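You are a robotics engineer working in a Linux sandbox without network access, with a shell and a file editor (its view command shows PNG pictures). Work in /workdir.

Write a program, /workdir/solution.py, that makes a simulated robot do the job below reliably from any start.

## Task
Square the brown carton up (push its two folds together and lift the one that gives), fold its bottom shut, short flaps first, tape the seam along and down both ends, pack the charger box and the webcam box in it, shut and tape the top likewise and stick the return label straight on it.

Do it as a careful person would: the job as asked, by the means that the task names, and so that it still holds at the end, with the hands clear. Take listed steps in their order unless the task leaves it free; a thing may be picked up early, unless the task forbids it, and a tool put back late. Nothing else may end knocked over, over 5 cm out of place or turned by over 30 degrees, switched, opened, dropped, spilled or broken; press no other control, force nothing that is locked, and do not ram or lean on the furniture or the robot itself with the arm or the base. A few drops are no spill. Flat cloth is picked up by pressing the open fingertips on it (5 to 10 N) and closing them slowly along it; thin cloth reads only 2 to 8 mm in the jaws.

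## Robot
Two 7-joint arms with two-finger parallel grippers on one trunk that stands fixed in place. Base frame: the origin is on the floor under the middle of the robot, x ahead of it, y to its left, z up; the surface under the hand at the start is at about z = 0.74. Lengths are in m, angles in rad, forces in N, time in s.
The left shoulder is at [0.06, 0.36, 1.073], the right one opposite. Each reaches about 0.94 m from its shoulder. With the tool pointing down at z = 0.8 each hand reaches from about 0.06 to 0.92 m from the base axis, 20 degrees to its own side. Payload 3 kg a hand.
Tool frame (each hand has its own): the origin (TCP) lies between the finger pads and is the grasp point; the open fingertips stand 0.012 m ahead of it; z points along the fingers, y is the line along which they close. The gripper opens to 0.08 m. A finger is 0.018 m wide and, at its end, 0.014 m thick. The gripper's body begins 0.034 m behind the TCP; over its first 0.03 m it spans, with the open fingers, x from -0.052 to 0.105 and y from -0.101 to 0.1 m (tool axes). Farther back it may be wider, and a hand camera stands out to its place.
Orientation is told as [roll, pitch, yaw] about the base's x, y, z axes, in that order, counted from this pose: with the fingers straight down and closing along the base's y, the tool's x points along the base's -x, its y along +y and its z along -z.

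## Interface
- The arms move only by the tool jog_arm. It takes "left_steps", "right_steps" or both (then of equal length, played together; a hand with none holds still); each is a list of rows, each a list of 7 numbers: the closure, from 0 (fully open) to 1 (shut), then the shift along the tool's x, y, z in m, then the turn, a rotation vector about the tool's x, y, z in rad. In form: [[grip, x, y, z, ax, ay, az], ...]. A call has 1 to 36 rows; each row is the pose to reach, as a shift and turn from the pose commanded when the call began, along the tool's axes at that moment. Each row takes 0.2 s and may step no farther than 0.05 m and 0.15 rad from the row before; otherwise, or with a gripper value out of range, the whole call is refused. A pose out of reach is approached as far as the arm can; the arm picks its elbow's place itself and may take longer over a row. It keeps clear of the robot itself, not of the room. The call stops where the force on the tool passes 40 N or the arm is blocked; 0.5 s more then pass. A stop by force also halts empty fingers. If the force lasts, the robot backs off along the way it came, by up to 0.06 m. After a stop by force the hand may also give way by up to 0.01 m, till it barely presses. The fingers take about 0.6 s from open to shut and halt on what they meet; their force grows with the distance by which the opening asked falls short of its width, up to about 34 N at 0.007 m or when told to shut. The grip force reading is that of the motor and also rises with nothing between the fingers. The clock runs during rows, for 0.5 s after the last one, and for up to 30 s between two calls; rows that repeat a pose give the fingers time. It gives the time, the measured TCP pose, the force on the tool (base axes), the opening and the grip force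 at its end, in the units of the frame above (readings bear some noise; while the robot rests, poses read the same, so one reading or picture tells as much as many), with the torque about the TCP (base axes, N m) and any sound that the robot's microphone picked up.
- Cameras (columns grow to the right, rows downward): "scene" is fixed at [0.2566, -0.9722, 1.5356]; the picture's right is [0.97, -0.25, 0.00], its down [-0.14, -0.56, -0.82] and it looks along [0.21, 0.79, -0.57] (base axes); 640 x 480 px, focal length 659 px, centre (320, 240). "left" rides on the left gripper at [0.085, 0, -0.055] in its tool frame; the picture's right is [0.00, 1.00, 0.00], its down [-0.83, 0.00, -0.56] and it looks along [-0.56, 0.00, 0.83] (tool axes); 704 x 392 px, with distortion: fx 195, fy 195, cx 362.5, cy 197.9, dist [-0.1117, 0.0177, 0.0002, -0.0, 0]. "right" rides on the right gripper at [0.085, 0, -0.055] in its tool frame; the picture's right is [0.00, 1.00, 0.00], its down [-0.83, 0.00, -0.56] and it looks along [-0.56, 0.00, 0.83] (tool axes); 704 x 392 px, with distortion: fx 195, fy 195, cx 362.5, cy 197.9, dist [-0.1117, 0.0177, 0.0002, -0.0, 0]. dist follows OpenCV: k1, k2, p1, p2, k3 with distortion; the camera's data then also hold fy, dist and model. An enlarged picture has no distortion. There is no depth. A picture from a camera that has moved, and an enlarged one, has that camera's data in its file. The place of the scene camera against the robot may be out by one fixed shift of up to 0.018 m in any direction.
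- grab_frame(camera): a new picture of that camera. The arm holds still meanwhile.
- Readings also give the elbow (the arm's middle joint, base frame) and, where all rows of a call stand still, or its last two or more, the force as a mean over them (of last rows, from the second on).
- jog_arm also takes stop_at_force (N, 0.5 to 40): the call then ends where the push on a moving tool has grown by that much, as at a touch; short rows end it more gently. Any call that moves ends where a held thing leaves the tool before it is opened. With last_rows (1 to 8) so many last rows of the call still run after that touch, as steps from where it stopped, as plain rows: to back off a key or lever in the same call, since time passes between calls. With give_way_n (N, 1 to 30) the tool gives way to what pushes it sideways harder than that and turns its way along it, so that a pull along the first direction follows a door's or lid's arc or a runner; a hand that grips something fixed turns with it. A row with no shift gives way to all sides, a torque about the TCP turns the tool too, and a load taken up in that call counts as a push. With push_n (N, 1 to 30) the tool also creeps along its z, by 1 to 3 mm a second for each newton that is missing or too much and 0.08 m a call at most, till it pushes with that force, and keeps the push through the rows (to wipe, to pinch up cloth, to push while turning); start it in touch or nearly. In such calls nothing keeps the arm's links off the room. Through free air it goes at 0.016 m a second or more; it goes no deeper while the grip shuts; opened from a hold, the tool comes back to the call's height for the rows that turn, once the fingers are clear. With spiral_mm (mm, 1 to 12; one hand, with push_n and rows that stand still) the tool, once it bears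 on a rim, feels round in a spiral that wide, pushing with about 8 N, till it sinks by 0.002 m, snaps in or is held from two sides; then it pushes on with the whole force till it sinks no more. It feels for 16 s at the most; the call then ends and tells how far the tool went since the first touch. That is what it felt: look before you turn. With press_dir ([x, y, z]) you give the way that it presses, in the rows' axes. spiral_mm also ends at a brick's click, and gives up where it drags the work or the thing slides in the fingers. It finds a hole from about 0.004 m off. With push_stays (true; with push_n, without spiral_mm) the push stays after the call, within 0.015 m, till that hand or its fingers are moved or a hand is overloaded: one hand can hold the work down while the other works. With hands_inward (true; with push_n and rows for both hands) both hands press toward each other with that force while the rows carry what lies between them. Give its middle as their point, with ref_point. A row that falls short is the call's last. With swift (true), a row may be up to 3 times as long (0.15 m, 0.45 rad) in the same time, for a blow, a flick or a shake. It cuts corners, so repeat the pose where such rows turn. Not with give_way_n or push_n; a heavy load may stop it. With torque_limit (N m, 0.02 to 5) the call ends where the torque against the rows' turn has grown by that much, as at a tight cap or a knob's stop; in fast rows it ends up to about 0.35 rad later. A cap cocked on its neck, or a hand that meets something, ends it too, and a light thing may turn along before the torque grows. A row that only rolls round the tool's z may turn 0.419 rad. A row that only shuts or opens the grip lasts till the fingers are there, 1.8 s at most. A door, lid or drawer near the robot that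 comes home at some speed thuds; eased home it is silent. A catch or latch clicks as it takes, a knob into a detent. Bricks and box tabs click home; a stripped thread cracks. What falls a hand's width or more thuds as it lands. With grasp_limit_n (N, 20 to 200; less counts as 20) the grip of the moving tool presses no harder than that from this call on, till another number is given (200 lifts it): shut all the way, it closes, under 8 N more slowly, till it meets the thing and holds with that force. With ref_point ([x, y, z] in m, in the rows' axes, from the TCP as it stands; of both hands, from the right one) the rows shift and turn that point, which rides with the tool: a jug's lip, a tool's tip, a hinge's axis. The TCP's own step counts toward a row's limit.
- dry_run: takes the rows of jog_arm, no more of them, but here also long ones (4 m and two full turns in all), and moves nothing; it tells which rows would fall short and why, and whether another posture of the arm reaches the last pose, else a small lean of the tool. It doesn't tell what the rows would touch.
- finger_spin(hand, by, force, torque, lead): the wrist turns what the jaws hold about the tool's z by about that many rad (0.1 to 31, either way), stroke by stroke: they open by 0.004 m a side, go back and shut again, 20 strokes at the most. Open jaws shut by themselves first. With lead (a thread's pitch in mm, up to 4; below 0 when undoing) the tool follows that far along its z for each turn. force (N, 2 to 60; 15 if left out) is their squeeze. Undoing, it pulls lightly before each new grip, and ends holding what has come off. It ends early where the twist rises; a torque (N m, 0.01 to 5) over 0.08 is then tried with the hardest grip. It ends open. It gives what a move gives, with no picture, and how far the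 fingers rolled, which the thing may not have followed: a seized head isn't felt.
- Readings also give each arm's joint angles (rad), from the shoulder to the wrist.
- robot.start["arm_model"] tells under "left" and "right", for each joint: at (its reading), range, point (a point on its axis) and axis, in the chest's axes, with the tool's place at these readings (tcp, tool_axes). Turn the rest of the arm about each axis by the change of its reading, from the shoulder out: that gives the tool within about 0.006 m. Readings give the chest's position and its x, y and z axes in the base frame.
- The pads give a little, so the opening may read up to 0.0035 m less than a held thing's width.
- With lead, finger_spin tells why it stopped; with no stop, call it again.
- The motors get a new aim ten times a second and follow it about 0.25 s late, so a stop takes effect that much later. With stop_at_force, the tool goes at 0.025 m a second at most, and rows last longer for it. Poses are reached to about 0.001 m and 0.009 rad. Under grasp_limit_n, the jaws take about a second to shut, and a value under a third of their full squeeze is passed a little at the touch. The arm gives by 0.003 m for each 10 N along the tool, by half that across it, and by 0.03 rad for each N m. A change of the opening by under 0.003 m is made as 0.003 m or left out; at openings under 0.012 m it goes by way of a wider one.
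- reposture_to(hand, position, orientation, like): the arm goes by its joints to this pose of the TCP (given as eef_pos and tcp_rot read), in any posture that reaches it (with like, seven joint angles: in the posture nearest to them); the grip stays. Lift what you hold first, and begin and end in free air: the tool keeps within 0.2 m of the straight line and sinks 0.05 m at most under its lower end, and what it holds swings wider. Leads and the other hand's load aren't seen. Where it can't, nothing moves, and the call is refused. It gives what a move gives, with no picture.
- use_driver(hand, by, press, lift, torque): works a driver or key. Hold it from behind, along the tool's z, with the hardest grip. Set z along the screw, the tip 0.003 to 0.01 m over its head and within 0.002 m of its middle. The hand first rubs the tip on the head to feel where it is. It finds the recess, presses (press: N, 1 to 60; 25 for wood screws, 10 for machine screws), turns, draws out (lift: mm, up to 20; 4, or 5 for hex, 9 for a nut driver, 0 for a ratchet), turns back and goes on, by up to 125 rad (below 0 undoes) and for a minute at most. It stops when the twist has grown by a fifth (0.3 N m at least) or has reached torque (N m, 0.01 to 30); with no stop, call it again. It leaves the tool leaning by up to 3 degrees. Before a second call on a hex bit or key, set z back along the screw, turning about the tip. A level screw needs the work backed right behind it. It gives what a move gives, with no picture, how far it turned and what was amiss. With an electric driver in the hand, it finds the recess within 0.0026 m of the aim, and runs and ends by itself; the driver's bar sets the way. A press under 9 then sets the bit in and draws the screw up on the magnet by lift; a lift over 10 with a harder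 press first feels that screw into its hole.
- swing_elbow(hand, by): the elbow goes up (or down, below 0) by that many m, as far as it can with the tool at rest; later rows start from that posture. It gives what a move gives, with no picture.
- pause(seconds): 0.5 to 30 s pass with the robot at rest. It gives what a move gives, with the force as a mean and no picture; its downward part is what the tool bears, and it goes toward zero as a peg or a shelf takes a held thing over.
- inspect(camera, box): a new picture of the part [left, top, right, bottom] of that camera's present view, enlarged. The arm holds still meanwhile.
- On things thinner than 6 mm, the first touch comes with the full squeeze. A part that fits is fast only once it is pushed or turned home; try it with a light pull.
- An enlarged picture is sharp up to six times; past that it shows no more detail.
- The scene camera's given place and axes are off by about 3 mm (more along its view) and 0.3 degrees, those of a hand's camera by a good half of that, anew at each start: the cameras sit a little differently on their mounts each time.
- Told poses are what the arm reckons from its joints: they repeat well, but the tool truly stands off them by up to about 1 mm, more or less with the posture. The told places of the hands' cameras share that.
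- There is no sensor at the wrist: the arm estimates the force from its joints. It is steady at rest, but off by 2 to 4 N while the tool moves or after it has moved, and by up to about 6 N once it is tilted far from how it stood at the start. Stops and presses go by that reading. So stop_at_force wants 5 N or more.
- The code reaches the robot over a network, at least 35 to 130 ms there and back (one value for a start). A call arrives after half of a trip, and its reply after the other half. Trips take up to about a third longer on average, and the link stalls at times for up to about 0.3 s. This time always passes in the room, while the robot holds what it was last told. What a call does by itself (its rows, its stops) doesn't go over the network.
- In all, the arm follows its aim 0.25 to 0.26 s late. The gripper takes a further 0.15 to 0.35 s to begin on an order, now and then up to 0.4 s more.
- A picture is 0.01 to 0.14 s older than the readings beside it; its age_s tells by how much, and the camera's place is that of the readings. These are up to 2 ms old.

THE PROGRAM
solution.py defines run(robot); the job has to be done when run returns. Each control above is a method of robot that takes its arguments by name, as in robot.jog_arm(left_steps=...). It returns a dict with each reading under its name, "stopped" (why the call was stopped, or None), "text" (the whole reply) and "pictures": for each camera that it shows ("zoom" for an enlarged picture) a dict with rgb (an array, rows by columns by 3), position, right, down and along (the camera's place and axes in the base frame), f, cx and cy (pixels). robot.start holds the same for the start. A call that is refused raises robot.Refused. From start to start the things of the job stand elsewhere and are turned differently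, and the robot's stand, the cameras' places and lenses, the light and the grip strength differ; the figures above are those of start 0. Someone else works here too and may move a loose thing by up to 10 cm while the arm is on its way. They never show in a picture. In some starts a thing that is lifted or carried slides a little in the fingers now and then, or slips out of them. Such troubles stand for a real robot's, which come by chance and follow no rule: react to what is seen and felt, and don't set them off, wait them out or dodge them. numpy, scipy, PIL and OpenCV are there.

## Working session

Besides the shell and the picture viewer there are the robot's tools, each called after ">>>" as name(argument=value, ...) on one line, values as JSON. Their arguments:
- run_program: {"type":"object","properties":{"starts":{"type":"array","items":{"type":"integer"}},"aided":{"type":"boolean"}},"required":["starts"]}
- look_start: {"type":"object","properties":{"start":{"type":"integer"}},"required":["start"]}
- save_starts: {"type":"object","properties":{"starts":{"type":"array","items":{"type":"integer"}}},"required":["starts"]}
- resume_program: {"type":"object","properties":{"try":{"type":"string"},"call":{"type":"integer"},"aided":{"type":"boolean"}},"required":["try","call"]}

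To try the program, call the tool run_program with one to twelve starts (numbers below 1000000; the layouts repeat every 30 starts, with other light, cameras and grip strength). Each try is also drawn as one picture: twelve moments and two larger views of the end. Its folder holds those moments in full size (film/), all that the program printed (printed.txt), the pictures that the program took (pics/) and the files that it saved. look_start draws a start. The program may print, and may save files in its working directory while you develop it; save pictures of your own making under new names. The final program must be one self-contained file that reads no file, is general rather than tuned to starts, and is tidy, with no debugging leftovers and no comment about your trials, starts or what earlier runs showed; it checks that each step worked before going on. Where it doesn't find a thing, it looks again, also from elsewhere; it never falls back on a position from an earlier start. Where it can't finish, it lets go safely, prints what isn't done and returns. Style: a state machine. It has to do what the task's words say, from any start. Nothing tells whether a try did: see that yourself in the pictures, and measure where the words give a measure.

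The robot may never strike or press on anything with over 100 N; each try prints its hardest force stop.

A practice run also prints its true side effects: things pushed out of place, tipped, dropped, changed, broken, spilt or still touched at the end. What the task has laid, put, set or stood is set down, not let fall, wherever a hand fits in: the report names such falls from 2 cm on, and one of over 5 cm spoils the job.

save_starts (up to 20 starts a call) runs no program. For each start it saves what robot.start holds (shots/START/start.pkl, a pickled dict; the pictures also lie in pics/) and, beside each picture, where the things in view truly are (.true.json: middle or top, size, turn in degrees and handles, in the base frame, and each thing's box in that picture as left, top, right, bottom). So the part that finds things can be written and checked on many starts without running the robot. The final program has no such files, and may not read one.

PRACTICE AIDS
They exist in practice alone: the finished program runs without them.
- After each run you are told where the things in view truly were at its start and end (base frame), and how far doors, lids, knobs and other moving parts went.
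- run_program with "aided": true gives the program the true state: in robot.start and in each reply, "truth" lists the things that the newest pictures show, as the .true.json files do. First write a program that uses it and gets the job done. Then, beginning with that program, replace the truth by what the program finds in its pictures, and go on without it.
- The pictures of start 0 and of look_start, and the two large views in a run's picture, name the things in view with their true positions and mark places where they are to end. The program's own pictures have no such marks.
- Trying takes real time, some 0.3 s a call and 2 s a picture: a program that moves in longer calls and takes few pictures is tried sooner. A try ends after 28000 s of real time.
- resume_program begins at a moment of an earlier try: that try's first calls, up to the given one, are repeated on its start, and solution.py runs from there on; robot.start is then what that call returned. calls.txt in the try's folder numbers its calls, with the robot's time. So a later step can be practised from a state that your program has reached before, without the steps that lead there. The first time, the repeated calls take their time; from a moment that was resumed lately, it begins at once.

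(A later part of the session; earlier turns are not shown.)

```bash
cd /workdir; cat src/f_see.py src/g_eyes.py
```

```text
# ---------------------------------------------------------------- seeing

class View:
    """A picture of a hand's camera. Colours are told against the grey of the table top."""

    def __init__(self, picture, arms):
        self.camera = Pose(vec(*picture['position']),
                           np.column_stack([picture['right'], picture['down'], picture['along']]))
        self.focus, self.centre = vec(picture['f'], picture['fy']), vec(picture['cx'], picture['cy'])
        self.bend = picture['dist'][:2]
        self.rgb = cv2.GaussianBlur(picture['rgb'].astype(np.float32), (0, 0), 0.7) + 2
        self.size = self.rgb.shape[1::-1]
        rows, columns = np.indices(self.rgb.shape[:2])
        bent = (np.dstack([columns, rows]) - self.centre) / self.focus
        straight = bent
        for _ in range(12):
            straight = 0.3 * straight + 0.7 * bent / self.bending(straight)
        rays = np.dstack([straight, np.ones(rows.shape)]) @ self.camera.R.T
        self.rays = (rays / np.linalg.norm(rays, axis=2, keepdims=True)).astype(np.float32)
        self.open = ~self.hidden_by(*arms)
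        self.on_table = self.rays[..., 2] < -0.6
        self.maps = {}

    def bending(self, points):
        square = (points * points).sum(-1, keepdims=True)
        return 1 + square * (self.bend[0] + square * self.bend[1])

    def project(self, points):
        local = self.camera.inverse() @ points
        straight = local[..., :2] / np.maximum(local[..., 2:], 0.01)
        straight = straight / np.maximum(1, np.linalg.norm(straight, axis=-1, keepdims=True) / 3.5)
        return self.centre + self.focus * straight * self.bending(straight)

    def hidden_by(self, centres, radii):
        offsets = centres - self.camera.p
        distances = np.linalg.norm(offsets, axis=1)
        apart = distances > radii + 0.02
        toward = (offsets / distances[:, None])[apart].astype(np.float32)
        covered = (self.rays[::4, ::4] @ toward.T > np.sqrt(1 - (radii / distances)[apart] ** 2)).any(2)
        return cv2.resize(cv2.dilate(covered.astype(np.uint8), np.ones((3, 3))), self.size) > 0

    def silhouette(self, faces):
        mask = np.zeros(self.open.shape, np.uint8)
        for outline in np.round(self.project(faces) * 16).astype(np.int32):
            cv2.fillPoly(mask, [outline], 1, cv2.LINE_8, 4)
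        return mask

    def table_colour(self, usual):
        """The log colour that the table top has, or would have, at each pixel."""
        logs = np.log(self.rgb)
        tint = logs[..., [0, 2]] - logs[..., 1:2]
        grey = area = self.on_table & self.open & (self.rgb[..., 1] > 50)
        middle = usual[[0, 2]] - usual[1]
        for reach in (0.16, 0.1, 0.07, 0.05, 0.05):
            grey = area & (np.linalg.norm(tint - middle, axis=2) < reach)
            if grey.sum() < 3000:
                return np.broadcast_to(usual, logs.shape), usual
            middle = np.median(tint[grey], 0)
        level = np.median(logs[grey, 1])
        field = np.full(grey.shape, level, np.float32)
        for above in (0.2, 0.12, 0.1):
            off = logs[..., 1] - field
            weight = (grey & (off < above) & (off > -0.3)).astype(np.float32)
            field = (smooth(weight * logs[..., 1]) + 0.01 * level) / (smooth(weight) + 0.01)
        cast = vec(middle[0], 0, middle[1])
        return field[..., None] + cast, level + cast

    def classify(self, usual):
        """Makes a map for each kind of surface, from -1 (surely not) through 0 (unknown) to 1; gives the table's colour."""
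        reference, usual = self.table_colour(usual)
        red, green, blue = (np.log(self.rgb) - reference).astype(np.float32).transpose(2, 0, 1)
        redness, blueness = red - green, blue - green
        tint = np.hypot(redness, blueness)
        warmth, blush = 1.45 * redness - 2.15 * blueness, redness + 0.68 * blueness
        lit = (self.rgb[..., 1] - 14) / 8
        white = np.minimum((green - 0.14) / 0.1, (0.16 - tint) / 0.04)
        dark = np.minimum((-0.4 - green) / 0.25, (-0.08 - warmth) / 0.15)
        grey = np.minimum((0.1 - tint) / 0.05, (green + 0.7) / 0.2)
        cream = np.minimum.reduce([(redness - blueness - 0.035) / 0.03, (green + 0.3) / 0.2, (0.2 - tint) / 0.05])
        kinds = {'card': np.minimum.reduce([(warmth - 0.5) / 0.4, (0.3 - blush) / 0.1, lit]),
                 'tape': np.minimum((warmth - 1.6) / 0.3, lit),
                 'roll': np.minimum.reduce([(warmth - 0.6) / 0.5, (0.4 - blush) / 0.2, lit]),
                 'red': np.minimum((blush - 0.4) / 0.35, lit),
                 'teal': np.maximum(np.minimum((-redness - 0.18) / 0.15, lit), np.minimum((green - 0.1) / 0.1, 0)),
                 'white': white, 'feeder': np.maximum(dark, white), 'paper': np.maximum(cream, white),
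                 'table': np.maximum(grey, -0.15)}
        for kind, values in kinds.items():
            values = np.clip(values, -1, 1)
            if kind in ('card', 'roll', 'paper', 'feeder', 'white'):
                values = np.where(self.on_table, values, np.clip(values, -0.1 if kind == 'paper' else -1, 0.1))
            elif kind == 'table':
                values = np.where(self.rays[..., 2] < -0.65, values, -0.15)
            self.maps[kind] = values * self.open
        return usual

    def evidence(self, kind, faces):
        mask = self.silhouette(faces)
        return cv2.mean(self.maps[kind], mask)[0] * cv2.countNonZero(mask)

    def sample(self, kind, points):
        """A map's values at points in space; 0 outside the picture."""
        pixels = self.project(points).astype(np.float32)
        return cv2.remap(self.maps[kind], pixels[..., 0], pixels[..., 1], cv2.INTER_LINEAR)


def smooth(image):
    small = cv2.resize(image, None, fx=0.125, fy=0.125, interpolation=cv2.INTER_AREA)
    return cv2.resize(cv2.GaussianBlur(small, (0, 0), 5), image.shape[::-1])


def quad(*corners):
    corners = np.array(corners, float)
    shares = np.linspace(0, 1, 6, endpoint=False)[:, None, None]
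    return (corners + shares * (np.roll(corners, -1, 0) - corners)).swapaxes(0, 1).reshape(1, -1, 3)


def plate(x0, x1, y0, y1, z):
    return quad((x0, y0, z), (x1, y0, z), (x1, y1, z), (x0, y1, z))


def disc(x, y, z, radius):
    return np.array([[(x + radius * cosd(angle), y + radius * sind(angle), z) for angle in range(0, 360, 15)]])


def prism(face, height, every=6):
    """A level plate or disc with the sides that reach from it down by a height."""
    rim = face[0, ::every]
    sides = [quad(a, b, b - height * Z, a - height * Z) for a, b in zip(rim, np.roll(rim, -1, 0))]
    return np.vstack([face, *sides])


class Shape(namedtuple('Shape', 'parts turns extras size', defaults=[(), None])):
    """What a thing looks like: parts(*extras) gives (kind of surface, faces) pairs in the thing's frame.

    It is sought in the given turns against the table. Extras are further measures, each as (usual value, spread).
    The carton's shapes have a size: half its extent in x and in y, and its height.
    """

    @property
    def usual_parts(self):
        return self.parts(*(usual for usual, _ in self.extras))


Sight = namedtuple('Sight', 'place extras match')


def climb(cost, values, steps):
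    """Values of lower cost, sought in steps of about that size."""
    simplex = values + np.vstack([np.zeros(len(values)), np.diag(steps)])
    return minimize(cost, values, method='Nelder-Mead',
                    options={'initial_simplex': simplex, 'maxfev': 18 * len(values), 'xatol': 0, 'fatol': 0}).x


def fit(views, shape, start, steps, rounds):
    """Climbs from (x, y, yaw, *extras) to where the shape covers the most of its colours."""
    usual, spread = np.reshape(shape.extras, (-1, 2)).T

    def cost(values):
        return -evidence(views, shape, values) + 30 * (((values[3:] - usual) / spread) ** 2).sum()
    values = vec(*start)
    for shrink in (1, 0.4, 0.15)[:rounds]:
        values = climb(cost, values, shrink * vec(*steps, *spread))
    return -cost(values), values


def evidence(views, shape, values):
    place = spot(*values[:3])
    return sum(view.evidence(kind, place @ faces) for kind, faces in shape.parts(*values[3:]) for view in views)


def match(views, shape, place, extras):
    """Near 1 where the shape is filled with its colours and they end at its outline; 0 if it is out of sight."""
    inside, around = [], []
    for kind, faces in shape.parts(*extras):
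        area = seen = 0
        for view in views:
            mask = view.silhouette(place @ faces)
            rim = cv2.dilate(mask, np.ones((13, 13))) > cv2.dilate(mask, np.ones((3, 3)))
            inside.append(view.maps[kind][(mask > 0) & view.open & view.on_table])
            around.append(view.maps[kind][rim & view.open & view.on_table])
            area, seen = area + mask.sum(), seen + np.count_nonzero(inside[-1])
        if seen < max(50, area / 5):
            return 0.0
    inside, around = np.concatenate(inside), np.concatenate(around)
    return (inside > 0).sum() / np.count_nonzero(inside) - (around > 0).sum() / max(len(around), 50)


def likely_places(views, shape, area, count=6):
    """Rough places (x, y, yaw) where the shape's plan covers the most of its colours, as seen from above."""
    cell = max(0.005, max(np.ptp(faces[..., :2]) for _, faces in shape.usual_parts) / 50)
    x, y = (np.arange(-half, half, cell) for half in area.half[:2])
    ground = area.pose @ np.dstack([*np.meshgrid(x, y), np.zeros((len(y), len(x)))]) * (1, 1, 0) + TABLE_Z * Z
    layers = [(faces, sum(view.sample(kind, ground + np.median(faces[..., 2]) * Z) for view in views))
              for kind, faces in shape.usual_parts]
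    found = []
    for turn in shape.turns:
        total = 0
        for faces, seen in layers:
            plan = np.zeros((81, 81), np.float32)
            for outline in np.round((faces @ rot(Z, turn).T)[..., :2] / cell + 40).astype(np.int32):
                cv2.fillPoly(plan, [outline], 1)
            total = total + cv2.filter2D(seen, -1, plan, borderType=cv2.BORDER_CONSTANT)
        for peak in np.argwhere((total == cv2.dilate(total, np.ones((15, 15)))) & (total > max(0, total.max() / 2))):
            found.append((total[tuple(peak)], *ground[tuple(peak)][:2], area.pose.yaw + turn))
    chosen = []
    for _, *place in sorted(found, reverse=True):
        if all(math.dist(place[:2], other[:2]) > 0.04 or abs(wrap(place[2] - other[2])) > 25 for other in chosen):
            chosen.append(place)
    return chosen[:count]


def locate(views, shape, area, expected=None):
    """Where a thing lies: near the expected place, or else anywhere in the area."""
    usual = [value for value, _ in shape.extras]

    def sight(starts):
        rough = [fit(views, shape, start, (0.012, 0.012, 7), 1) for start in starts]
        _, values = fit(views, shape, max(rough, key=lambda result: result[0])[1], (0.004, 0.004, 2), 3)
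        place = spot(*values[:3])
        return Sight(place, values[3:], match(views, shape, place, values[3:]))
    best = Sight(None, None, 0.0)
    if expected is not None:
        best = sight([(*expected.p[:2], expected.yaw, *usual)])
        if best.match > 0.7 and best.place.gap_to(expected)[0] < 0.02:
            return best
    starts = [(*place, *usual) for place in likely_places(views, shape, area)]
    return max([best, sight(starts)], key=lambda found: found.match) if starts else best


def slid(along, across, droop):
    """Where the gun is against where it was gripped, once it has slid and pivoted between the fingers."""
    R = rot(Y, droop)
    return Pose(GUN_GRIP.p - R @ GUN_GRIP.p + vec(along, 0, across), R)


def locate_held_gun(view, gripped):
    """How the gun has slid from the pose in which it was gripped, and the share of its shape that has its colours."""
    spread = vec(0.006, 0.003, 8)

    def cost(values):
        pose = gripped @ slid(*values)
        return 30 * ((values / spread) ** 2).sum() - sum(view.evidence(kind, pose @ faces) for kind, faces in HELD_GUN)
    values = min((vec(0, 0, droop) for droop in range(-6, 19, 2)), key=cost)
    for shrink in (0.5, 0.2, 0.1):
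        values = climb(cost, values, shrink * spread)
    inside = np.concatenate([view.maps[kind][(view.silhouette(gripped @ slid(*values) @ faces) > 0) & view.open]
                             for kind, faces in HELD_GUN])
    return slid(*values), (inside > 0).sum() / max(len(inside), 500)


# ---------------------------------------------------------------- what the things look like

def rigid(*parts):
    return lambda: parts


def lying_carton(angle):
    """The squared carton on its long wall, open toward the robot."""
    reach = LONG_WALL / 2 + FLAP
    upper = vec(0, -WIDTH * cosd(angle), WIDTH * sind(angle) + BOARD)
    corners = [vec(0, -END, 0), vec(0, END, 0), vec(0, END, BOARD) + upper, vec(0, -END, BOARD) + upper]
    return [('card', np.vstack([quad(a - reach * X, a + reach * X, b + reach * X, b - reach * X)
                                for a, b in zip(corners, corners[1:] + corners[:1])]))]


def standing_carton(top, closed, near, far, left, right):
    """The carton with its long flaps' creases at that height and its upper flaps folded in by these angles."""
    faces = [plate(-SIDE, SIDE, -END, END, 0)] if closed else []
    for out, along, angle, crease in ((-SIDE * X, END * Y, near, top), (SIDE * X, END * Y, far, top),
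                                      (END * Y, SIDE * X, left, top - BOARD), (-END * Y, SIDE * X, right, top - BOARD)):
        hinge, span = out + crease * Z, along - 1.5 * BOARD * unit(along)
        edge = hinge + FLAP * (cosd(angle) * Z - sind(angle) * unit(out))
        faces += [quad(out - along, out + along, hinge + along, hinge - along),
                  quad(hinge - span, hinge + span, edge + span, edge - span)]
    return [('card', np.vstack(faces))]


def lying(angle):
    return Shape(lying_carton, range(-60, 61, 15), ((angle, 15),),
                 (TUBE / 2, END + 0.01 + WIDTH * cosd(angle), WIDTH * sind(angle) + 0.01))


def standing(upright, long, short):
    """The carton upright or bottom up, its upper flaps folded in by about these (angle, spread)."""
    crease = UPRIGHT if upright else BOTTOM_UP
    size = SIDE + FLAP * max(0, -sind(long[0])), END, crease + BOARD + FLAP * max(cosd(long[0]), cosd(short[0]))
    return Shape(lambda *angles: standing_carton(crease, upright, *angles), range(-60, 61, 15), (long, long, short, short), size)


UNFOLDED, SPREAD, SPRUNG, LEVEL, TAPED = (0, 6), (-52, 15), (53, 12), (88, 5), (90, 1)


def parcel(kind, length, width, height):
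    top = plate(-length / 2, length / 2, -width / 2, width / 2, height)
    return Shape(rigid((kind, top if kind == 'white' else prism(top, height))), range(0, 180, 15))


TABLE_TOP = plate(-0.275, 0.275, -0.4, 0.4, 0)
TABLE = Shape(rigid(('table', TABLE_TOP)), range(-70, 71, 10))
LEAFLET_TOP = vec(0.116, 0, 0.28)
LEAFLET = Shape(rigid(('paper', quad(-0.21 * Y, 0.21 * Y, 0.21 * Y + LEAFLET_TOP, -0.21 * Y + LEAFLET_TOP))), (-15, 0, 15))
FLAT_CARTON = Shape(rigid(('card', plate(-0.1265, 0.1265, -0.185, 0.185, 0.006))), range(-60, 61, 10), size=FLAT)
GUN = Shape(rigid(('roll', np.vstack([disc(*ROLL, z, 0.055) for z in (0.005, 0.03, 0.052)])),
                  *[('red', prism(plate(-0.058, 0.069, -0.01, 0.01, 0.045), 0.03)),
                    ('red', disc(*ROLL, 0.052, 0.037))] * 2), range(0, 360, 10))
HELD_GUN = [('tape', prism(disc(*ROLL, 0.053, 0.056), 0.048, 2)), ('red', prism(plate(-0.06, 0.069, -0.008, 0.008, 0.045), 0.032))]
LABEL = Shape(rigid(('feeder', prism(plate(-0.022, 0.081, -0.056, 0.056, 0.07), 0.07)),
                    *[('white', plate(-0.057, 0.057, -0.038, 0.038, LABEL_HEIGHT))] * 2), range(-60, 61, 15))


# ---------------------------------------------------------------- what is known of the table

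LOOKOUTS = [both(lambda side: Pose(vec(x, y + 0.23 * side, z), DOWN))
            for x, y, z in ((0.415, -0.15, 1.2), (0.47, -0.08, 1.17), (0.38, -0.22, 1.24))]


def straight(x, y, yaw=0.0):
    return Pose(vec(x, y, 0), rot(Z, yaw))


class World:
    """Where the things are, and what they look like at present."""

    def __init__(self):
        self.shapes = {'table': TABLE, 'leaflet': LEAFLET, 'carton': FLAT_CARTON, 'tape gun': GUN, 'label': LABEL,
                       **{name: parcel(box.kind, *box.size) for name, box in PARCELS.items()}}
        self.places = {}
        self.extras = {}
        self.greys = dict.fromkeys(HANDS, np.log(vec(146, 146, 142)))
        self.views = {}

    @property
    def area(self):
        return Block.on(self.places['table'], (-0.3, -0.43, 0), (0.3, 0.43, 0))

    def outline(self, name):
        parts = self.shapes[name].parts(*self.extras[name]) if name in self.extras else self.shapes[name].usual_parts
        return self.places[name] @ np.vstack([faces for _, faces in parts])

    def classify(self, ignored=()):
        """Tells the colours of the newest views. Those of the ignored things do not count as anything else's."""
        for hand, view in self.views.items():
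            if 'table' in self.places:
                view.on_table = view.silhouette(self.places['table'] @ TABLE_TOP) > 0
            for name in ignored:
                if name in self.places:
                    view.on_table &= cv2.dilate(view.silhouette(self.outline(name)), np.ones((5, 5))) == 0
            self.greys[hand] = view.classify(self.greys[hand])

    def sight(self, name, shape, expected):
        """The best fit of a thing's shape in the newest views. A poorer match will do where it was expected."""
        if name == 'table':
            self.classify()
            return locate(self.views.values(), shape, Block.on(spot(0, 0, 0), (0.1, -0.9, 0), (1.2, 0.7, 0)))
        self.classify(LOOKALIKES[name])
        if name == 'leaflet':
            expected = self.places['table'] @ straight(0.11, 0)
        sight = locate(self.views.values(), shape, self.area, expected)
        if expected and sight.place and sight.place.gap_to(expected)[0] < 0.012:
            return sight._replace(match=sight.match + 0.15)
        return sight

    def spy(self, name, *forms):
        """Looks for a thing, which may have any of the forms (expected place, shape). Tells whether it was found."""
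        best, shape = Sight(None, None, 0.0), None
        for expected, form in forms or [(self.places.get(name), self.shapes[name])]:
            sight = self.sight(name, form, expected)
            if sight.match > best.match:
                best, shape = sight, form
            if best.match > 0.9:
                break
        if best.match < LEAST_MATCH.get(name, 0.55) + 0.15 * (len(forms) > 1):
            return False
        self.places[name], self.shapes[name], self.extras[name] = best.place, shape, best.extras
        return True

    def expect_carton(self, place, shape):
        self.places['carton'], self.shapes['carton'] = place, shape
        self.extras.pop('carton', None)

    def blocks(self, carton=None):
        """The things as obstacles, by name; the carton may be thought of as having another (place, size)."""
        if 'table' not in self.places:
            return {('table', 0): Block.on(spot(0, 0, 0), (0.2, -1, -0.1), (1.2, 1, 0.1))}
        place, size = carton or (self.places.get('carton'), self.shapes['carton'].size)
        places, half = {**self.places, 'carton': place}, vec(*size)
        extents = {'table': [((-0.275, -0.4, -0.1), (0.275, 0.4, 0), 0)],
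                   'carton': [(half * (-1, -1, 0), half, 0)],
                   'tape gun': [((-0.06, -0.012, 0), (0.07, 0.012, 0.047), 0), ((0.18, -0.05, 0), (0.248, 0.01, 0.056), 0)],
                   'label': [((-0.03, -0.06, 0), (0.085, 0.06, 0.076), 0), ((-0.057, -0.038, 0.07), (0, 0.038, 0.076), 0)],
                   **{name: [(vec(*box.size) * (-0.5, -0.5, 0), vec(*box.size) * (0.5, 0.5, 1), 0)]
                      for name, box in PARCELS.items()}}
        blocks = {(name, index): Block.on(places[name], low, high, 0.01)
                  for name, parts in extents.items() if places.get(name) for index, (low, high, _) in enumerate(parts)}
        if 'tape gun' in places:
            for turn in (0, 60, 120):
                blocks['tape gun', turn + 2] = Block.on(places['tape gun'] @ straight(*ROLL, turn),
                                                        (-0.053, -0.022, 0), (0.053, 0.022, 0.058), 0.01)
        if 'leaflet' in places:
            board = Pose(LEAFLET_TOP / 2, axes(LEAFLET_TOP, X))
            blocks['leaflet', 0] = Block(places['leaflet'] @ board, vec(0.003, 0.21, 0.152), 0.03)
        blocks['wall', 0] = Block.on(places['table'], (0.28, -2, -1), (1, 2, 2))
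        return blocks

    def room(self, place, half):
        """How far the carton, of that half size, would be at a place from the other things and the table's edges."""
        rim = place @ np.vstack([plate(-half[0], half[0], -half[1], half[1], 0.02)[0],
                                 plate(-half[0], half[0], -half[1], half[1], 0.002)[0]])
        others = [block.clearance(rim, 0) for (name, _), block in self.blocks().items() if name not in ('table', 'carton')]
        inset = (vec(0.275, 0.4) - np.abs(self.places['table'].inverse() @ rim)[:, :2]).min()
        return min(others), inset


LOOKALIKES = {'leaflet': (), 'carton': ('leaflet',), 'tape gun': ('leaflet', 'carton'), 'label': ('leaflet',),
              'charger box': ('leaflet', 'label'), 'webcam box': ('leaflet',)}
LEAST_MATCH = {'table': 0.35, 'leaflet': 0.4, 'tape gun': 0.5}
```

```bash
cd /workdir; cat src/e_rig.py src/g_stroke.py src/c_plan.py; cat dev/hook.py
```

```text
# ---------------------------------------------------------------- the robot

class Trouble(Exception):
    """A step did not work out."""


class Rig:
    """The robot with its newest readings and the poses it was last told; moves are given in the base frame."""

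    def __init__(self, robot):
        self.robot = robot
        self.readings = dict(robot.start)
        self.aim = {hand: self.pose(hand) for hand in HANDS}
        self.closure = dict.fromkeys(HANDS, 0.0)
        self.sounds = []

    def call(self, control, **arguments):
        reply = getattr(self.robot, control)(**arguments)
        self.readings.update(reply)
        self.sounds += re.findall(r'\w+', str(reply.get('heard') or ''))
        return reply

    def pose(self, hand):
        turn = Rotation.from_euler('xyz', self.readings[hand + '_tcp_rot']).as_matrix()
        return Pose(vec(*self.readings[hand + '_eef_pos']), turn @ DOWN)

    def force(self, hand):
        return vec(*self.readings[hand + '_wrist_force'])

    def width(self, hand):
        return self.readings[hand + '_width']

    @property
    def postures(self):
        return {hand: vec(*self.readings[hand + '_joint angles']) for hand in HANDS}

    def move(self, steps, stride=0.03, turn=0.12, closure=None, **options):
        """Takes the hands through the steps ({hand: pose}, one or a list). Gives why it was stopped, if it was."""
        steps = [steps] if isinstance(steps, dict) else list(steps)
        if closure is not None:
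            self.closure.update(dict.fromkeys(steps[0], closure))
        fine = subdivide([self.aim, *steps], stride, turn)
        while fine:
            count = next((i for i, step in enumerate(fine[:36])
                          if any(self.aim[hand].gap_to(pose)[1] > 1.3 for hand, pose in step.items())), 36)
            batch, fine = fine[:count], fine[count:]
            rows = {hand + '_steps': [self.row(hand, step[hand]) for step in batch] for hand in batch[0]}
            stopped = self.call('jog_arm', **rows, **options)['stopped']
            self.aim.update(batch[-1])
            if not stopped and any(pose.gap_to(self.pose(hand))[0] > 0.02 for hand, pose in batch[-1].items()):
                stopped = 'a hand fell short of its aim'
            if stopped:
                self.aim = {hand: self.pose(hand) for hand in HANDS}
                return stopped
        return None

    def row(self, hand, pose):
        change = self.aim[hand].inverse() @ pose
        return [self.closure[hand], *change.p.tolist(), *Rotation.from_matrix(change.R).as_rotvec().tolist()]

    def go(self, steps, **options):
        """A move that is not meant to be stopped."""
        stopped = self.move(steps, **options)
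        if stopped:
            raise Trouble(f'a move was stopped: {stopped}')

    def grip(self, closure, *hands):
        self.go([{hand: self.aim[hand] for hand in hands}] * 3, closure=closure)

    def wait(self, seconds):
        self.call('pause', seconds=seconds)

    def repose(self, hand, pose, like):
        """Goes by the joints to a pose, in the posture nearest to the given one. Tells whether the robot took it on."""
        try:
            stopped = self.call('reposture_to', hand=hand, position=pose.p.tolist(), like=like.tolist(),
                                orientation=Rotation.from_matrix(pose.R @ DOWN).as_euler('xyz').tolist())['stopped']
        except self.robot.Refused:
            return False
        self.aim[hand] = pose
        if stopped:
            self.aim = {hand: self.pose(hand) for hand in HANDS}
            raise Trouble(f'a change of posture was stopped: {stopped}')
        return True

    def picture(self, camera, box=None):
        if box is None:
            return self.call('grab_frame', camera=camera)['pictures'][camera]
        return self.call('inspect', camera=camera, box=box)['pictures']['zoom']


# ---------------------------------------------------------------- one strip of tape

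class TapeStroke:
    """Rolls the gun up one end wall, along the seam and down the other, led by the force and the sound of the tape.

    The tape rips off the roll wherever the roller presses it on, and snaps where the blade cuts it. The roller's
    points are told as (along the carton, over its top, lean of the handle).
    """

    def __init__(self, rig, place, top, grip):
        self.rig, self.place, self.top, self.grip = rig, place, top, grip
        self.first_hold, self.aside, self.last_hold = (place @ pose for pose in holding(top))
        self.point = vec(0.15, 0.1, 0)
        self.free = np.zeros(3)
        self.height = None

    def run(self):
        try:
            self.up_the_first_end()
            self.along_the_seam()
            self.down_the_second_end()
            self.cut()
        finally:
            self.lift_off()

    def roll(self, *way, stride=0.005, turn=0.05):
        """Takes the roller through the points. Gives the force on it and the sounds."""
        self.rig.sounds.clear()
        self.point = vec(*way[-1])
        self.rig.go([{'right': self.place @ rolling(along, self.top + up, lean) @ self.grip} for along, up, lean in way],
                    stride=stride, turn=turn)
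        return self.rig.force('right') @ self.place.R - self.free, list(self.rig.sounds)

    def press(self, point, inward, reach, force):
        """Rolls to a point, and edges on from there till the tape takes or the roller presses with that force.

        Tells whether the tape took.
        """
        for depth in np.arange(0, reach + 0.0005, 0.001):
            push, sounds = self.roll(*[vec(*point) + depth * vec(*inward[1:], 0)] * 2)
            if 'snap' in sounds:
                raise Trouble('the tape has torn')
            if 'rip' in sounds or -push @ inward > force:
                break
        return 'rip' in sounds

    def hold(self, pose):
        """Presses both long flaps down with the left hand."""
        self.rig.go([{'left': pose.shifted(0.08 * Z)}, {'left': pose.shifted(0.05 * Z)}])
        self.rig.go({'left': pose.shifted(-0.0035 * Z)}, stride=0.006)

    def up_the_first_end(self):
        self.hold(self.first_hold)
        self.free, _ = self.roll((0.145, 0, 3), *[(0.138, -TAIL, 3)] * 3, stride=0.02)
        if not self.press((0.129, -TAIL, 3), -Y, 0.022, 12):
            raise Trouble('the tape does not take on the end wall')
        wall = self.point[0]
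        for up in (-0.026, -0.011):
            self.press((self.point[0] - 0.0005, up, 3), -Y, 0.003, 9)
        self.roll(*((self.point[0], up, 3) for up in (0, 0.008, 0.021)), stride=0.004)
        self.roll((0.1, 0.021, -10))
        self.place = self.place @ straight(0, wall - 0.119)

    def along_the_seam(self):
        self.press((0.1, 0.018, -10), -Z, 0.016, 5.5)
        height, misses = self.point[1], 0
        for along in np.arange(0.082, -0.09, -0.0185):
            if 0.03 < along < 0.05:
                self.rig.go([{'left': self.first_hold.shifted(0.04 * Z)}, {'left': self.aside}])
            lean = np.interp(along, (-0.085, 0.063), (38, -10))
            misses += not self.press((along, height - give(lean), lean), -Z, 0.002, 7)
            height = self.point[1] + give(lean) + 0.001 * ((self.rig.force('right') - self.free)[2] > 10)
            if misses > 3:
                raise Trouble('the tape does not take on the seam')
        self.hold(self.last_hold)
        self.roll((-0.108, height - give(48), 48))
        self.height = height - 0.011

    def down_the_second_end(self):
        level = self.height
        clear = (-0.134, level - 0.01, FAR_LEAN)
        self.roll((-0.117, level + 0.0075, 50), (-0.124, level + 0.003, 50), (-0.134, level - 0.01, 50))
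        self.free += self.roll(clear, clear, clear, turn=0.08)[0]
        self.press((-0.13, *clear[1:]), Y, 0.018, 8)
        for depth in (0.025, TAIL - 0.001):
            self.press((self.point[0] + 0.0005, level - depth, FAR_LEAN), Y, 0.003, 9)

    def cut(self):
        """Raises the handle till the blade meets the tape."""
        wall, up, _ = self.point
        self.roll((wall - 0.002, up, FAR_LEAN), (wall - 0.002, up, 50), turn=0.08)
        for step in range(8):
            if 'snap' in self.roll((wall - 0.002 + 0.0008 * step, up, 48 - 2 * step))[1]:
                return
        raise Trouble('the tape was not cut')

    def lift_off(self):
        """Takes the roller off the carton while the left hand still holds it, and then that hand."""
        along, up, lean = self.point
        if abs(along) > END:
            along = math.copysign(0.16, along)
            self.roll((along, up, lean))
        self.roll((along, 0.1, lean), stride=0.02)
        self.rig.go({'left': self.rig.aim['left'].shifted(0.1 * Z)})


def give(lean):
    """How much lower the roller has to be told to press as hard as at the start: the wrist gives with the lever."""
    return np.interp(lean, (-10, 10, 25, 50), (0, -0.0004, 0.0004, 0.003))

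# ---------------------------------------------------------------- planning

Plan = namedtuple('Plan', 'merit postures why')
Scene = namedtuple('Scene', 'avoided touched')
MAST = Block.on(spot(0, 0, 0), (-0.03, -0.03, 0.2), (0.03, 0.03, 0.65))


class Planner:
    """Rates paths by how far they keep the arms from joint limits, obstacles and each other.

    A merit of 0 means touching; it nears 1 as all margins grow. A scene names the blocks that are avoided
    altogether, and those that the hands may touch and only the links have to stay clear of.
    """

    def __init__(self, start):
        self.arms = {hand: Arm(hand, start) for hand in HANDS}
        self.tool_balls = dict.fromkeys(HANDS, hand_balls(0.08))
        self.random = np.random.default_rng(0)
        self.parked = {hand: arm.solve(vec(0, -0.6, 0, 2.4, 0, 1.2, 0)[None],
                                       Pose(vec(0.4, 0.47 * HANDS[hand], 1.17), DOWN), 20)[0][0]
                       for hand, arm in self.arms.items()}

    def balls(self, hand, q):
        return self.arms[hand].balls(q, self.tool_balls[hand])

    @staticmethod
    def margins(balls, scene):
        """Clearances by name, in units of what counts as comfortable."""
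        def part(which):
            return balls[0][..., which, :], balls[1][which]
        margins = {'own arm': ball_gap(part(UPPER_ARM), part(WRIST_ON)) / 0.04}
        for name, block in scene.avoided.items():
            margins[name] = np.minimum(block.clearance(*part(LINKS)) / 0.04, block.clearance(*part(HAND)) / block.berth)
        for name, block in scene.touched.items():
            margins[name] = block.clearance(*part(LINKS)) / 0.04
        return margins

    def choices(self, hand, poses, scene, posture):
        """The better ways for one arm to follow the poses, as (merit, cost, start posture, balls, tightest margin)."""
        arm = self.arms[hand]
        paths = arm.follow(arm.postures(poses[0]), poses)
        if not len(paths):
            return []
        centres, radii = self.balls(hand, paths)
        margins = {**self.margins((centres, radii), scene), 'joint limit': arm.slack(paths) / 0.25,
                   'singularity': (arm.agility(paths) - 0.01) / 0.04}
        margins = {name: margin.min(1) for name, margin in margins.items()}
        merits = np.tanh(np.min(list(margins.values()), 0))
        costs = 0.03 * np.abs(paths[..., [2, 4]]).mean((1, 2)) + 0.01 * np.abs(paths[:, 0] - posture).max(1)
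        return [(merits[i], costs[i], paths[i, 0], (centres[i], radii),
                 f'{hand} {min(margins, key=lambda name: margins[name][i])}') for i in np.argsort(costs - merits)[:10]]

    def hand_merit(self, hand, poses, scene):
        """How clear the hand itself keeps of the blocks, whatever the posture, and of which it is least clear."""
        balls = self.tool_balls[hand]
        centres = np.array([pose @ balls[:, :3] for pose in poses])
        return min([(1.0, hand)] + [(math.tanh(block.clearance(centres, balls[:, 3]).min() / block.berth), f'{hand} {name}')
                                    for name, block in scene.avoided.items()])

    def rate(self, steps, scene, postures, least=0.0):
        """The best start postures for the steps. An arm that takes no part stays in the given posture.

        No postures are sought where the merit cannot reach `least`.
        """
        fine = steps[:1] + subdivide(steps, 0.04, 0.17)
        merit, why = min(self.hand_merit(hand, [step[hand] for step in fine], scene) for hand in steps[0])
        if merit < least:
            return Plan(min(merit, -0.01), None, why)
        choices = {}
        for hand in HANDS:
            if hand in steps[0]:
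                choices[hand] = self.choices(hand, [step[hand] for step in fine], scene, postures[hand])
            else:
                choices[hand] = [(1.0, 0.0, postures[hand], self.balls(hand, postures[hand]), '')]
            if not choices[hand]:
                return Plan(-1.0, None, f'{hand} reach')
            merit, why = max((choice[0], choice[4]) for choice in choices[hand])
            if merit < least:
                return Plan(min(merit, -0.01), None, why)
        best = Plan(-2.0, None, '')
        for left, right in itertools.product(*choices.values()):
            if min(left[0], right[0]) > best.merit:
                apart = math.tanh(ball_gap(left[3], right[3]).min() / 0.03)
                merit, why = min((left[0], left[4]), (right[0], right[4]), (apart, 'other arm'))
                merit = min(merit, 0.8 * merit + 0.1 * (left[0] + right[0])) - abs(merit) * (left[1] + right[1])
                best = max(best, Plan(merit, {'left': left[2], 'right': right[2]}, why), key=lambda plan: plan.merit)
        return best

    def leg(self, hand, goal, scene, postures):
        """A way by the joints for one arm: its merit and the postures to pass."""
        arm, start = self.arms[hand], postures[hand]
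        other = next(self.balls(name, postures[name]) for name in HANDS if name != hand)
        shares = np.linspace(0, 1, 24)[:, None]
        vias = ((start + goal) / 2)[None]
        for spread in (0.3, 0.6, None):
            paths = np.concatenate([start + (vias[:, None] - start) * shares,
                                    vias[:, None] + (goal - vias[:, None]) * shares], 1)
            balls = self.balls(hand, paths)
            mast = 0.25 + np.maximum(MAST.clearance(*balls) / 0.06 + 0.3, 0)
            ease = np.tanh(np.min([*self.margins(balls, scene).values(), ball_gap(balls, other) / 0.04, mast], 0))
            lengths = np.linalg.norm(np.diff(paths, axis=1), axis=2).sum(1)
            best = np.argmax(ease.min(1) + 0.3 * ease.mean(1) - 0.03 * lengths)
            ends = min(ease[best, 0], ease[best, -1], 0.8)
            if spread is None or ease[best].min() > ends - 0.05:
                merit = ease[best].min() if ends < 0 else min(1.0, (ease[best].min() + 0.05) / (ends + 0.05))
                return merit, [vias[best], goal]
            middles = np.repeat([vias[best], (start + goal) / 2, self.parked[hand]], 25, 0)
            drawn = np.clip(middles + self.random.normal(0, spread, middles.shape), arm.low + 0.1, arm.high - 0.1)
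            vias = np.vstack([vias[best], drawn])

    def route(self, goals, scene, postures):
        """Legs (hand, postures to pass) that bring both arms to their goals, one arm at a time, and their merit."""
        moving = [(hand, goal) for hand, goal in goals.items() if np.abs(goal - postures[hand]).max() > 0.01]
        orders = [moving, moving[::-1]][:len(moving)]
        orders += [[(hand, self.parked[hand]), *(move for move in moving if move[0] != hand), (hand, goals[hand])]
                   for hand in HANDS]
        orders += [[*self.parked.items(), *goals.items()]]
        best = (-2.0, [])
        for order in orders if moving else [[]]:
            merit, legs, now = 1.0, [], dict(postures)
            for hand, goal in order:
                if merit > best[0]:
                    ease, passing = self.leg(hand, goal, scene, now)
                    merit, now[hand] = min(merit, ease), goal
                    legs.append((hand, passing))
            best = max(best, (merit, legs), key=lambda way: way[0])
            if best[0] > 0.8:
                break
        return best


# ================= dev hook
import pickle, time, traceback, base64
np.set_printoptions(precision=3, suppress=True, linewidth=200)
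LOG = open('log.txt', 'w')
def log(*a): print(*a, file=LOG, flush=True)
N = [RESUME['call'] if RESUME else 0]
def short_truth(rep):
    T = {t['name'].replace('brown carton ', '').replace('brown carton', 'front'): t for t in rep.get('truth') or []}
    return T
def carton_truth(T):
    f = T.get('front'); b = T.get('back wall')
    ang = ' '.join(f"{''.join(w[0] for w in k.split())}={t['now']:.0f}" for k, t in sorted(T.items()) if 'now' in t)
    mid = (np.array(f['centre']) + b['centre']) / 2 if f and b else None
    return f"mid {mid} front {f and (f['centre'], f['yaw'], f['tilt'])} {ang}"
_call = Rig.call
def call(self, control, **a):
    rep = _call(self, control, **a); RIG[0] = self
    N[0] += 1
    if control in ('jog_arm', 'pause', 'reposture_to'):
        R = self.readings
        log(f"  [{N[0]}] {control[:3]} {'L' * ('left_steps' in a)}{'R' * ('right_steps' in a)}{a.get('hand', '')} FL{R['left_wrist_force']} FR{R['right_wrist_force']} w {R['left_width']} {R['right_width']}",
            rep.get('heard') or '', rep['stopped'] or '', *[k for k in rep if 'leant' in k or 'short' in k])
        if rep['stopped'] and 'stop_at_force' not in a or any('leant' in k for k in rep): print(N[0], 'STOP', str(rep['stopped'])[:70], *[k for k in rep if 'leant' in k])
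    return rep
Rig.call = call
_look = Job.look
def look(self, hands=HANDS, **k):
    if TRUTH: self.rig.picture('scene')
    n0 = N[0]; _look(self, hands, **k); w = self.world; hands = list(w.views)
    pickle.dump(dict(calls={h: n0 + 1 + i for i, h in enumerate(hands)}, q=self.rig.postures, widths={h: self.rig.width(h) for h in HANDS}, places={k: tuple(v) for k, v in w.places.items()},
                     greys=w.greys, state=CUR[0], upright=self.upright, carton=w.shapes['carton'].extras, truth=self.rig.readings.get('truth')), open(f'look_{n0 + 1:03d}.pkl', 'wb'))
    if TRUTH: log(f'  [{n0 + 1}] truth', carton_truth(short_truth(self.rig.readings)))
Job.look = look
_locate = locate
def locate(views, shape, area, expected=None):
    s = _locate(views, shape, area, expected); LAST[0] = s
    return s
LAST = [None]; CUR = [None]
_sight = World.sight
def sight(self, name, shape, expected):
    s = _sight(self, name, shape, expected); old = self.places.get(name)
    if s.place is not None:
        d = old and old.inverse() @ s.place
        log(f'  [{N[0]}] spy {name} m={s.match:.2f} {s.place.p[:2]} {s.place.yaw:.1f} ex={np.round(s.extras)}', f'moved {np.round(d.p[:2] * 1e3)} {d.yaw:.1f}' if old else '')
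        ims = []
        for v in self.views.values():
            im = np.clip(v.rgb[:, :, ::-1], 0, 255).astype(np.uint8).copy()
            if name != 'table':
                for k, f in shape.parts(*s.extras):
                    cv2.drawContours(im, cv2.findContours(v.silhouette(s.place @ f), cv2.RETR_LIST, cv2.CHAIN_APPROX_NONE)[0], -1, (0, 255, 0), 1)
            ims.append(im)
        if CUR[0] != 'survey' or s.match < 0.6: cv2.imwrite(f'spy_{N[0]:03d}_{name[:3]}.jpg', np.hstack(ims))
        if d and np.linalg.norm(d.p) > 0.02 and s.match > 0.55: print(N[0], CUR[0], name, 'moved', np.round(d.p[:2] * 1e3), round(s.match, 2))
    else: log(f'  [{N[0]}] spy {name} nothing')
    if s.match < LEAST_MATCH.get(name, 0.55): print(N[0], 'not seen', name, round(float(s.match), 2))
    return s
World.sight = sight
_grasp = Job.grasp_gun
def grasp_gun(self):
    r = _grasp(self); log('  grip force', self.rig.readings['right_grip_force'], self.rig.width('right')); return r
Job.grasp_gun = grasp_gun
_lhg = locate_held_gun
def locate_held_gun(view, gripped):
    s, m = _lhg(view, gripped); g = [t for t in RIG[0].readings.get('truth') or [] if 'gun' in t['name']]
    f = lambda v: np.round(v * 1e3)
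    log(f'  [{N[0]}] held gun m={m:.2f} roller', f(s @ ROLLER - ROLLER), 'c', f(s @ vec(.092, .018, .029)), 'h', f(s @ vec(0, 0, .029)),
        *(['true c', f(gripped.inverse() @ vec(*g[0]['centre'])), 'h', f(gripped.inverse() @ vec(*g[0]['handles'][0]))] if g else []))
    im = np.clip(view.rgb[:, :, ::-1], 0, 255).astype(np.uint8).copy()
    for k, fa in HELD_GUN: cv2.drawContours(im, cv2.findContours(view.silhouette(gripped @ s @ fa), cv2.RETR_LIST, cv2.CHAIN_APPROX_NONE)[0], -1, (0, 255, 0), 1)
    cv2.imwrite(f'spy_{N[0]:03d}_gun.jpg', im)
    return s, m
RIG = [None]
_gc = Job.get_clear
def get_clear(self):
    log(f'[{N[0]}] TROUBLE', traceback.format_exc().splitlines()[-1]); print('@', N[0], end=' '); return _gc(self)
Job.get_clear = get_clear
_roll = TapeStroke.roll
def roll(self, *way, **k):
    r = _roll(self, *way, **k); log('@', *(f'{v * 1000:.1f}' for v in way[-1][:2]), round(way[-1][2]), np.round(r[0][1:], 1), *r[1], *[f'w{self.rig.width("right") * 1e3:.1f}'] * (self.rig.width('right') > 0.02205)); return r
TapeStroke.roll = roll
_repose = Rig.repose
def repose(self, hand, pose, like):
    ok = _repose(self, hand, pose, like)
    if not ok: log('  REFUSED', hand, pose.p, like)
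    return ok
Rig.repose = repose
_approach = Job.approach
def approach(self, options, scene, *a):
    key, plan = self.best(options, scene, *a); log(f'  plan {str(key)[:90]} {plan.merit:.2f} {plan.why}')
    return _approach(self, options, scene, *a)
Job.approach = approach
_route = Planner.route
def route(self, *a):
    r = _route(self, *a); log(f'  route {r[0]:.2f}', [h for h, _ in r[1]]); return r
Planner.route = route
_pb = Job.places_by
def places_by(self, c, half, *a):
    t = time.time(); r = _pb(self, c, half, *a)
    if time.time() - t > 0.0 and sys._getframe(2).f_code.co_name != 'merits': log(f'  place[{sys._getframe(1).f_code.co_name}] {r[0]:.2f}', r[1] and (r[1].p[:2], round(r[1].yaw)), f'{time.time() - t:.1f}s')
    return r
import sys
Job.places_by = places_by
def wrap_state(name):
    f = getattr(Job, name)
    def g(self):
        CUR[0] = name; log(f'[{N[0]}] == {name} t={self.rig.readings["clock"]}')
        w = self.world; views, w.views = w.views, {}
        mem = dict(call=N[0], state=name, job={k: v for k, v in vars(self).items() if k not in ('rig', 'planner', 'world', 'fallback')}, closure=self.rig.closure, aim=self.rig.aim,
                   world={k: v for k, v in vars(w).items() if k != 'shapes'}, carton=NAMES[id(w.shapes['carton'])][1])
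        pickle.dump(plain(mem), open(f'st_{N[0]:03d}_{name}.pkl', 'wb')); w.views = views
        if name == UNTIL and (not RESUME or N[0] > RESUME['call']): return None
        return f(self)
    g.__name__ = name; g.__doc__ = f.__doc__; setattr(Job, name, g)
def plain(v):
    if isinstance(v, Pose): return ('POSE', v.p, v.R)
    if isinstance(v, dict): return {k: plain(x) for k, x in v.items()}
    return v
def unplain(v):
    if isinstance(v, tuple) and v and isinstance(v[0], str) and v[0] == 'POSE': return Pose(v[1], v[2])
    if isinstance(v, dict): return {k: unplain(x) for k, x in v.items()}
    return v
NAMES = {id(FLAT_CARTON): (0, 'FLAT_CARTON')}
def _named(f):
    def g(*a):
        s = f(*a); NAMES[id(s)] = (s, f'{f.__name__}{a!r}'.replace('np.float64', '')); return s
    return g
standing, lying = _named(standing), _named(lying)
for _n in STATES:
    if hasattr(Job, _n): wrap_state(_n)
def run(robot):
    t0 = time.time()
    if RESUME: robot.start['arm_model'] = ARM_MODEL
    job = Job(robot); state = job.survey
    if RESUME:
        m = unplain(RESUME); vars(job).update(m['job']); vars(job.world).update(m['world']); job.rig.closure = m['closure']; job.rig.aim = m['aim'] or job.rig.aim
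        job.world.shapes['carton'] = eval(m['carton']); state = getattr(job, m['state'])
    try:
        (globals()['experiment'](job) if 'experiment' in globals() else job.run(state))
    except Exception as e:
        log(traceback.format_exc()); print(N[0], CUR[0], 'EXC', repr(e)[:200])
    print('end', N[0], CUR[0], f'{time.time() - t0:.0f}s')
```

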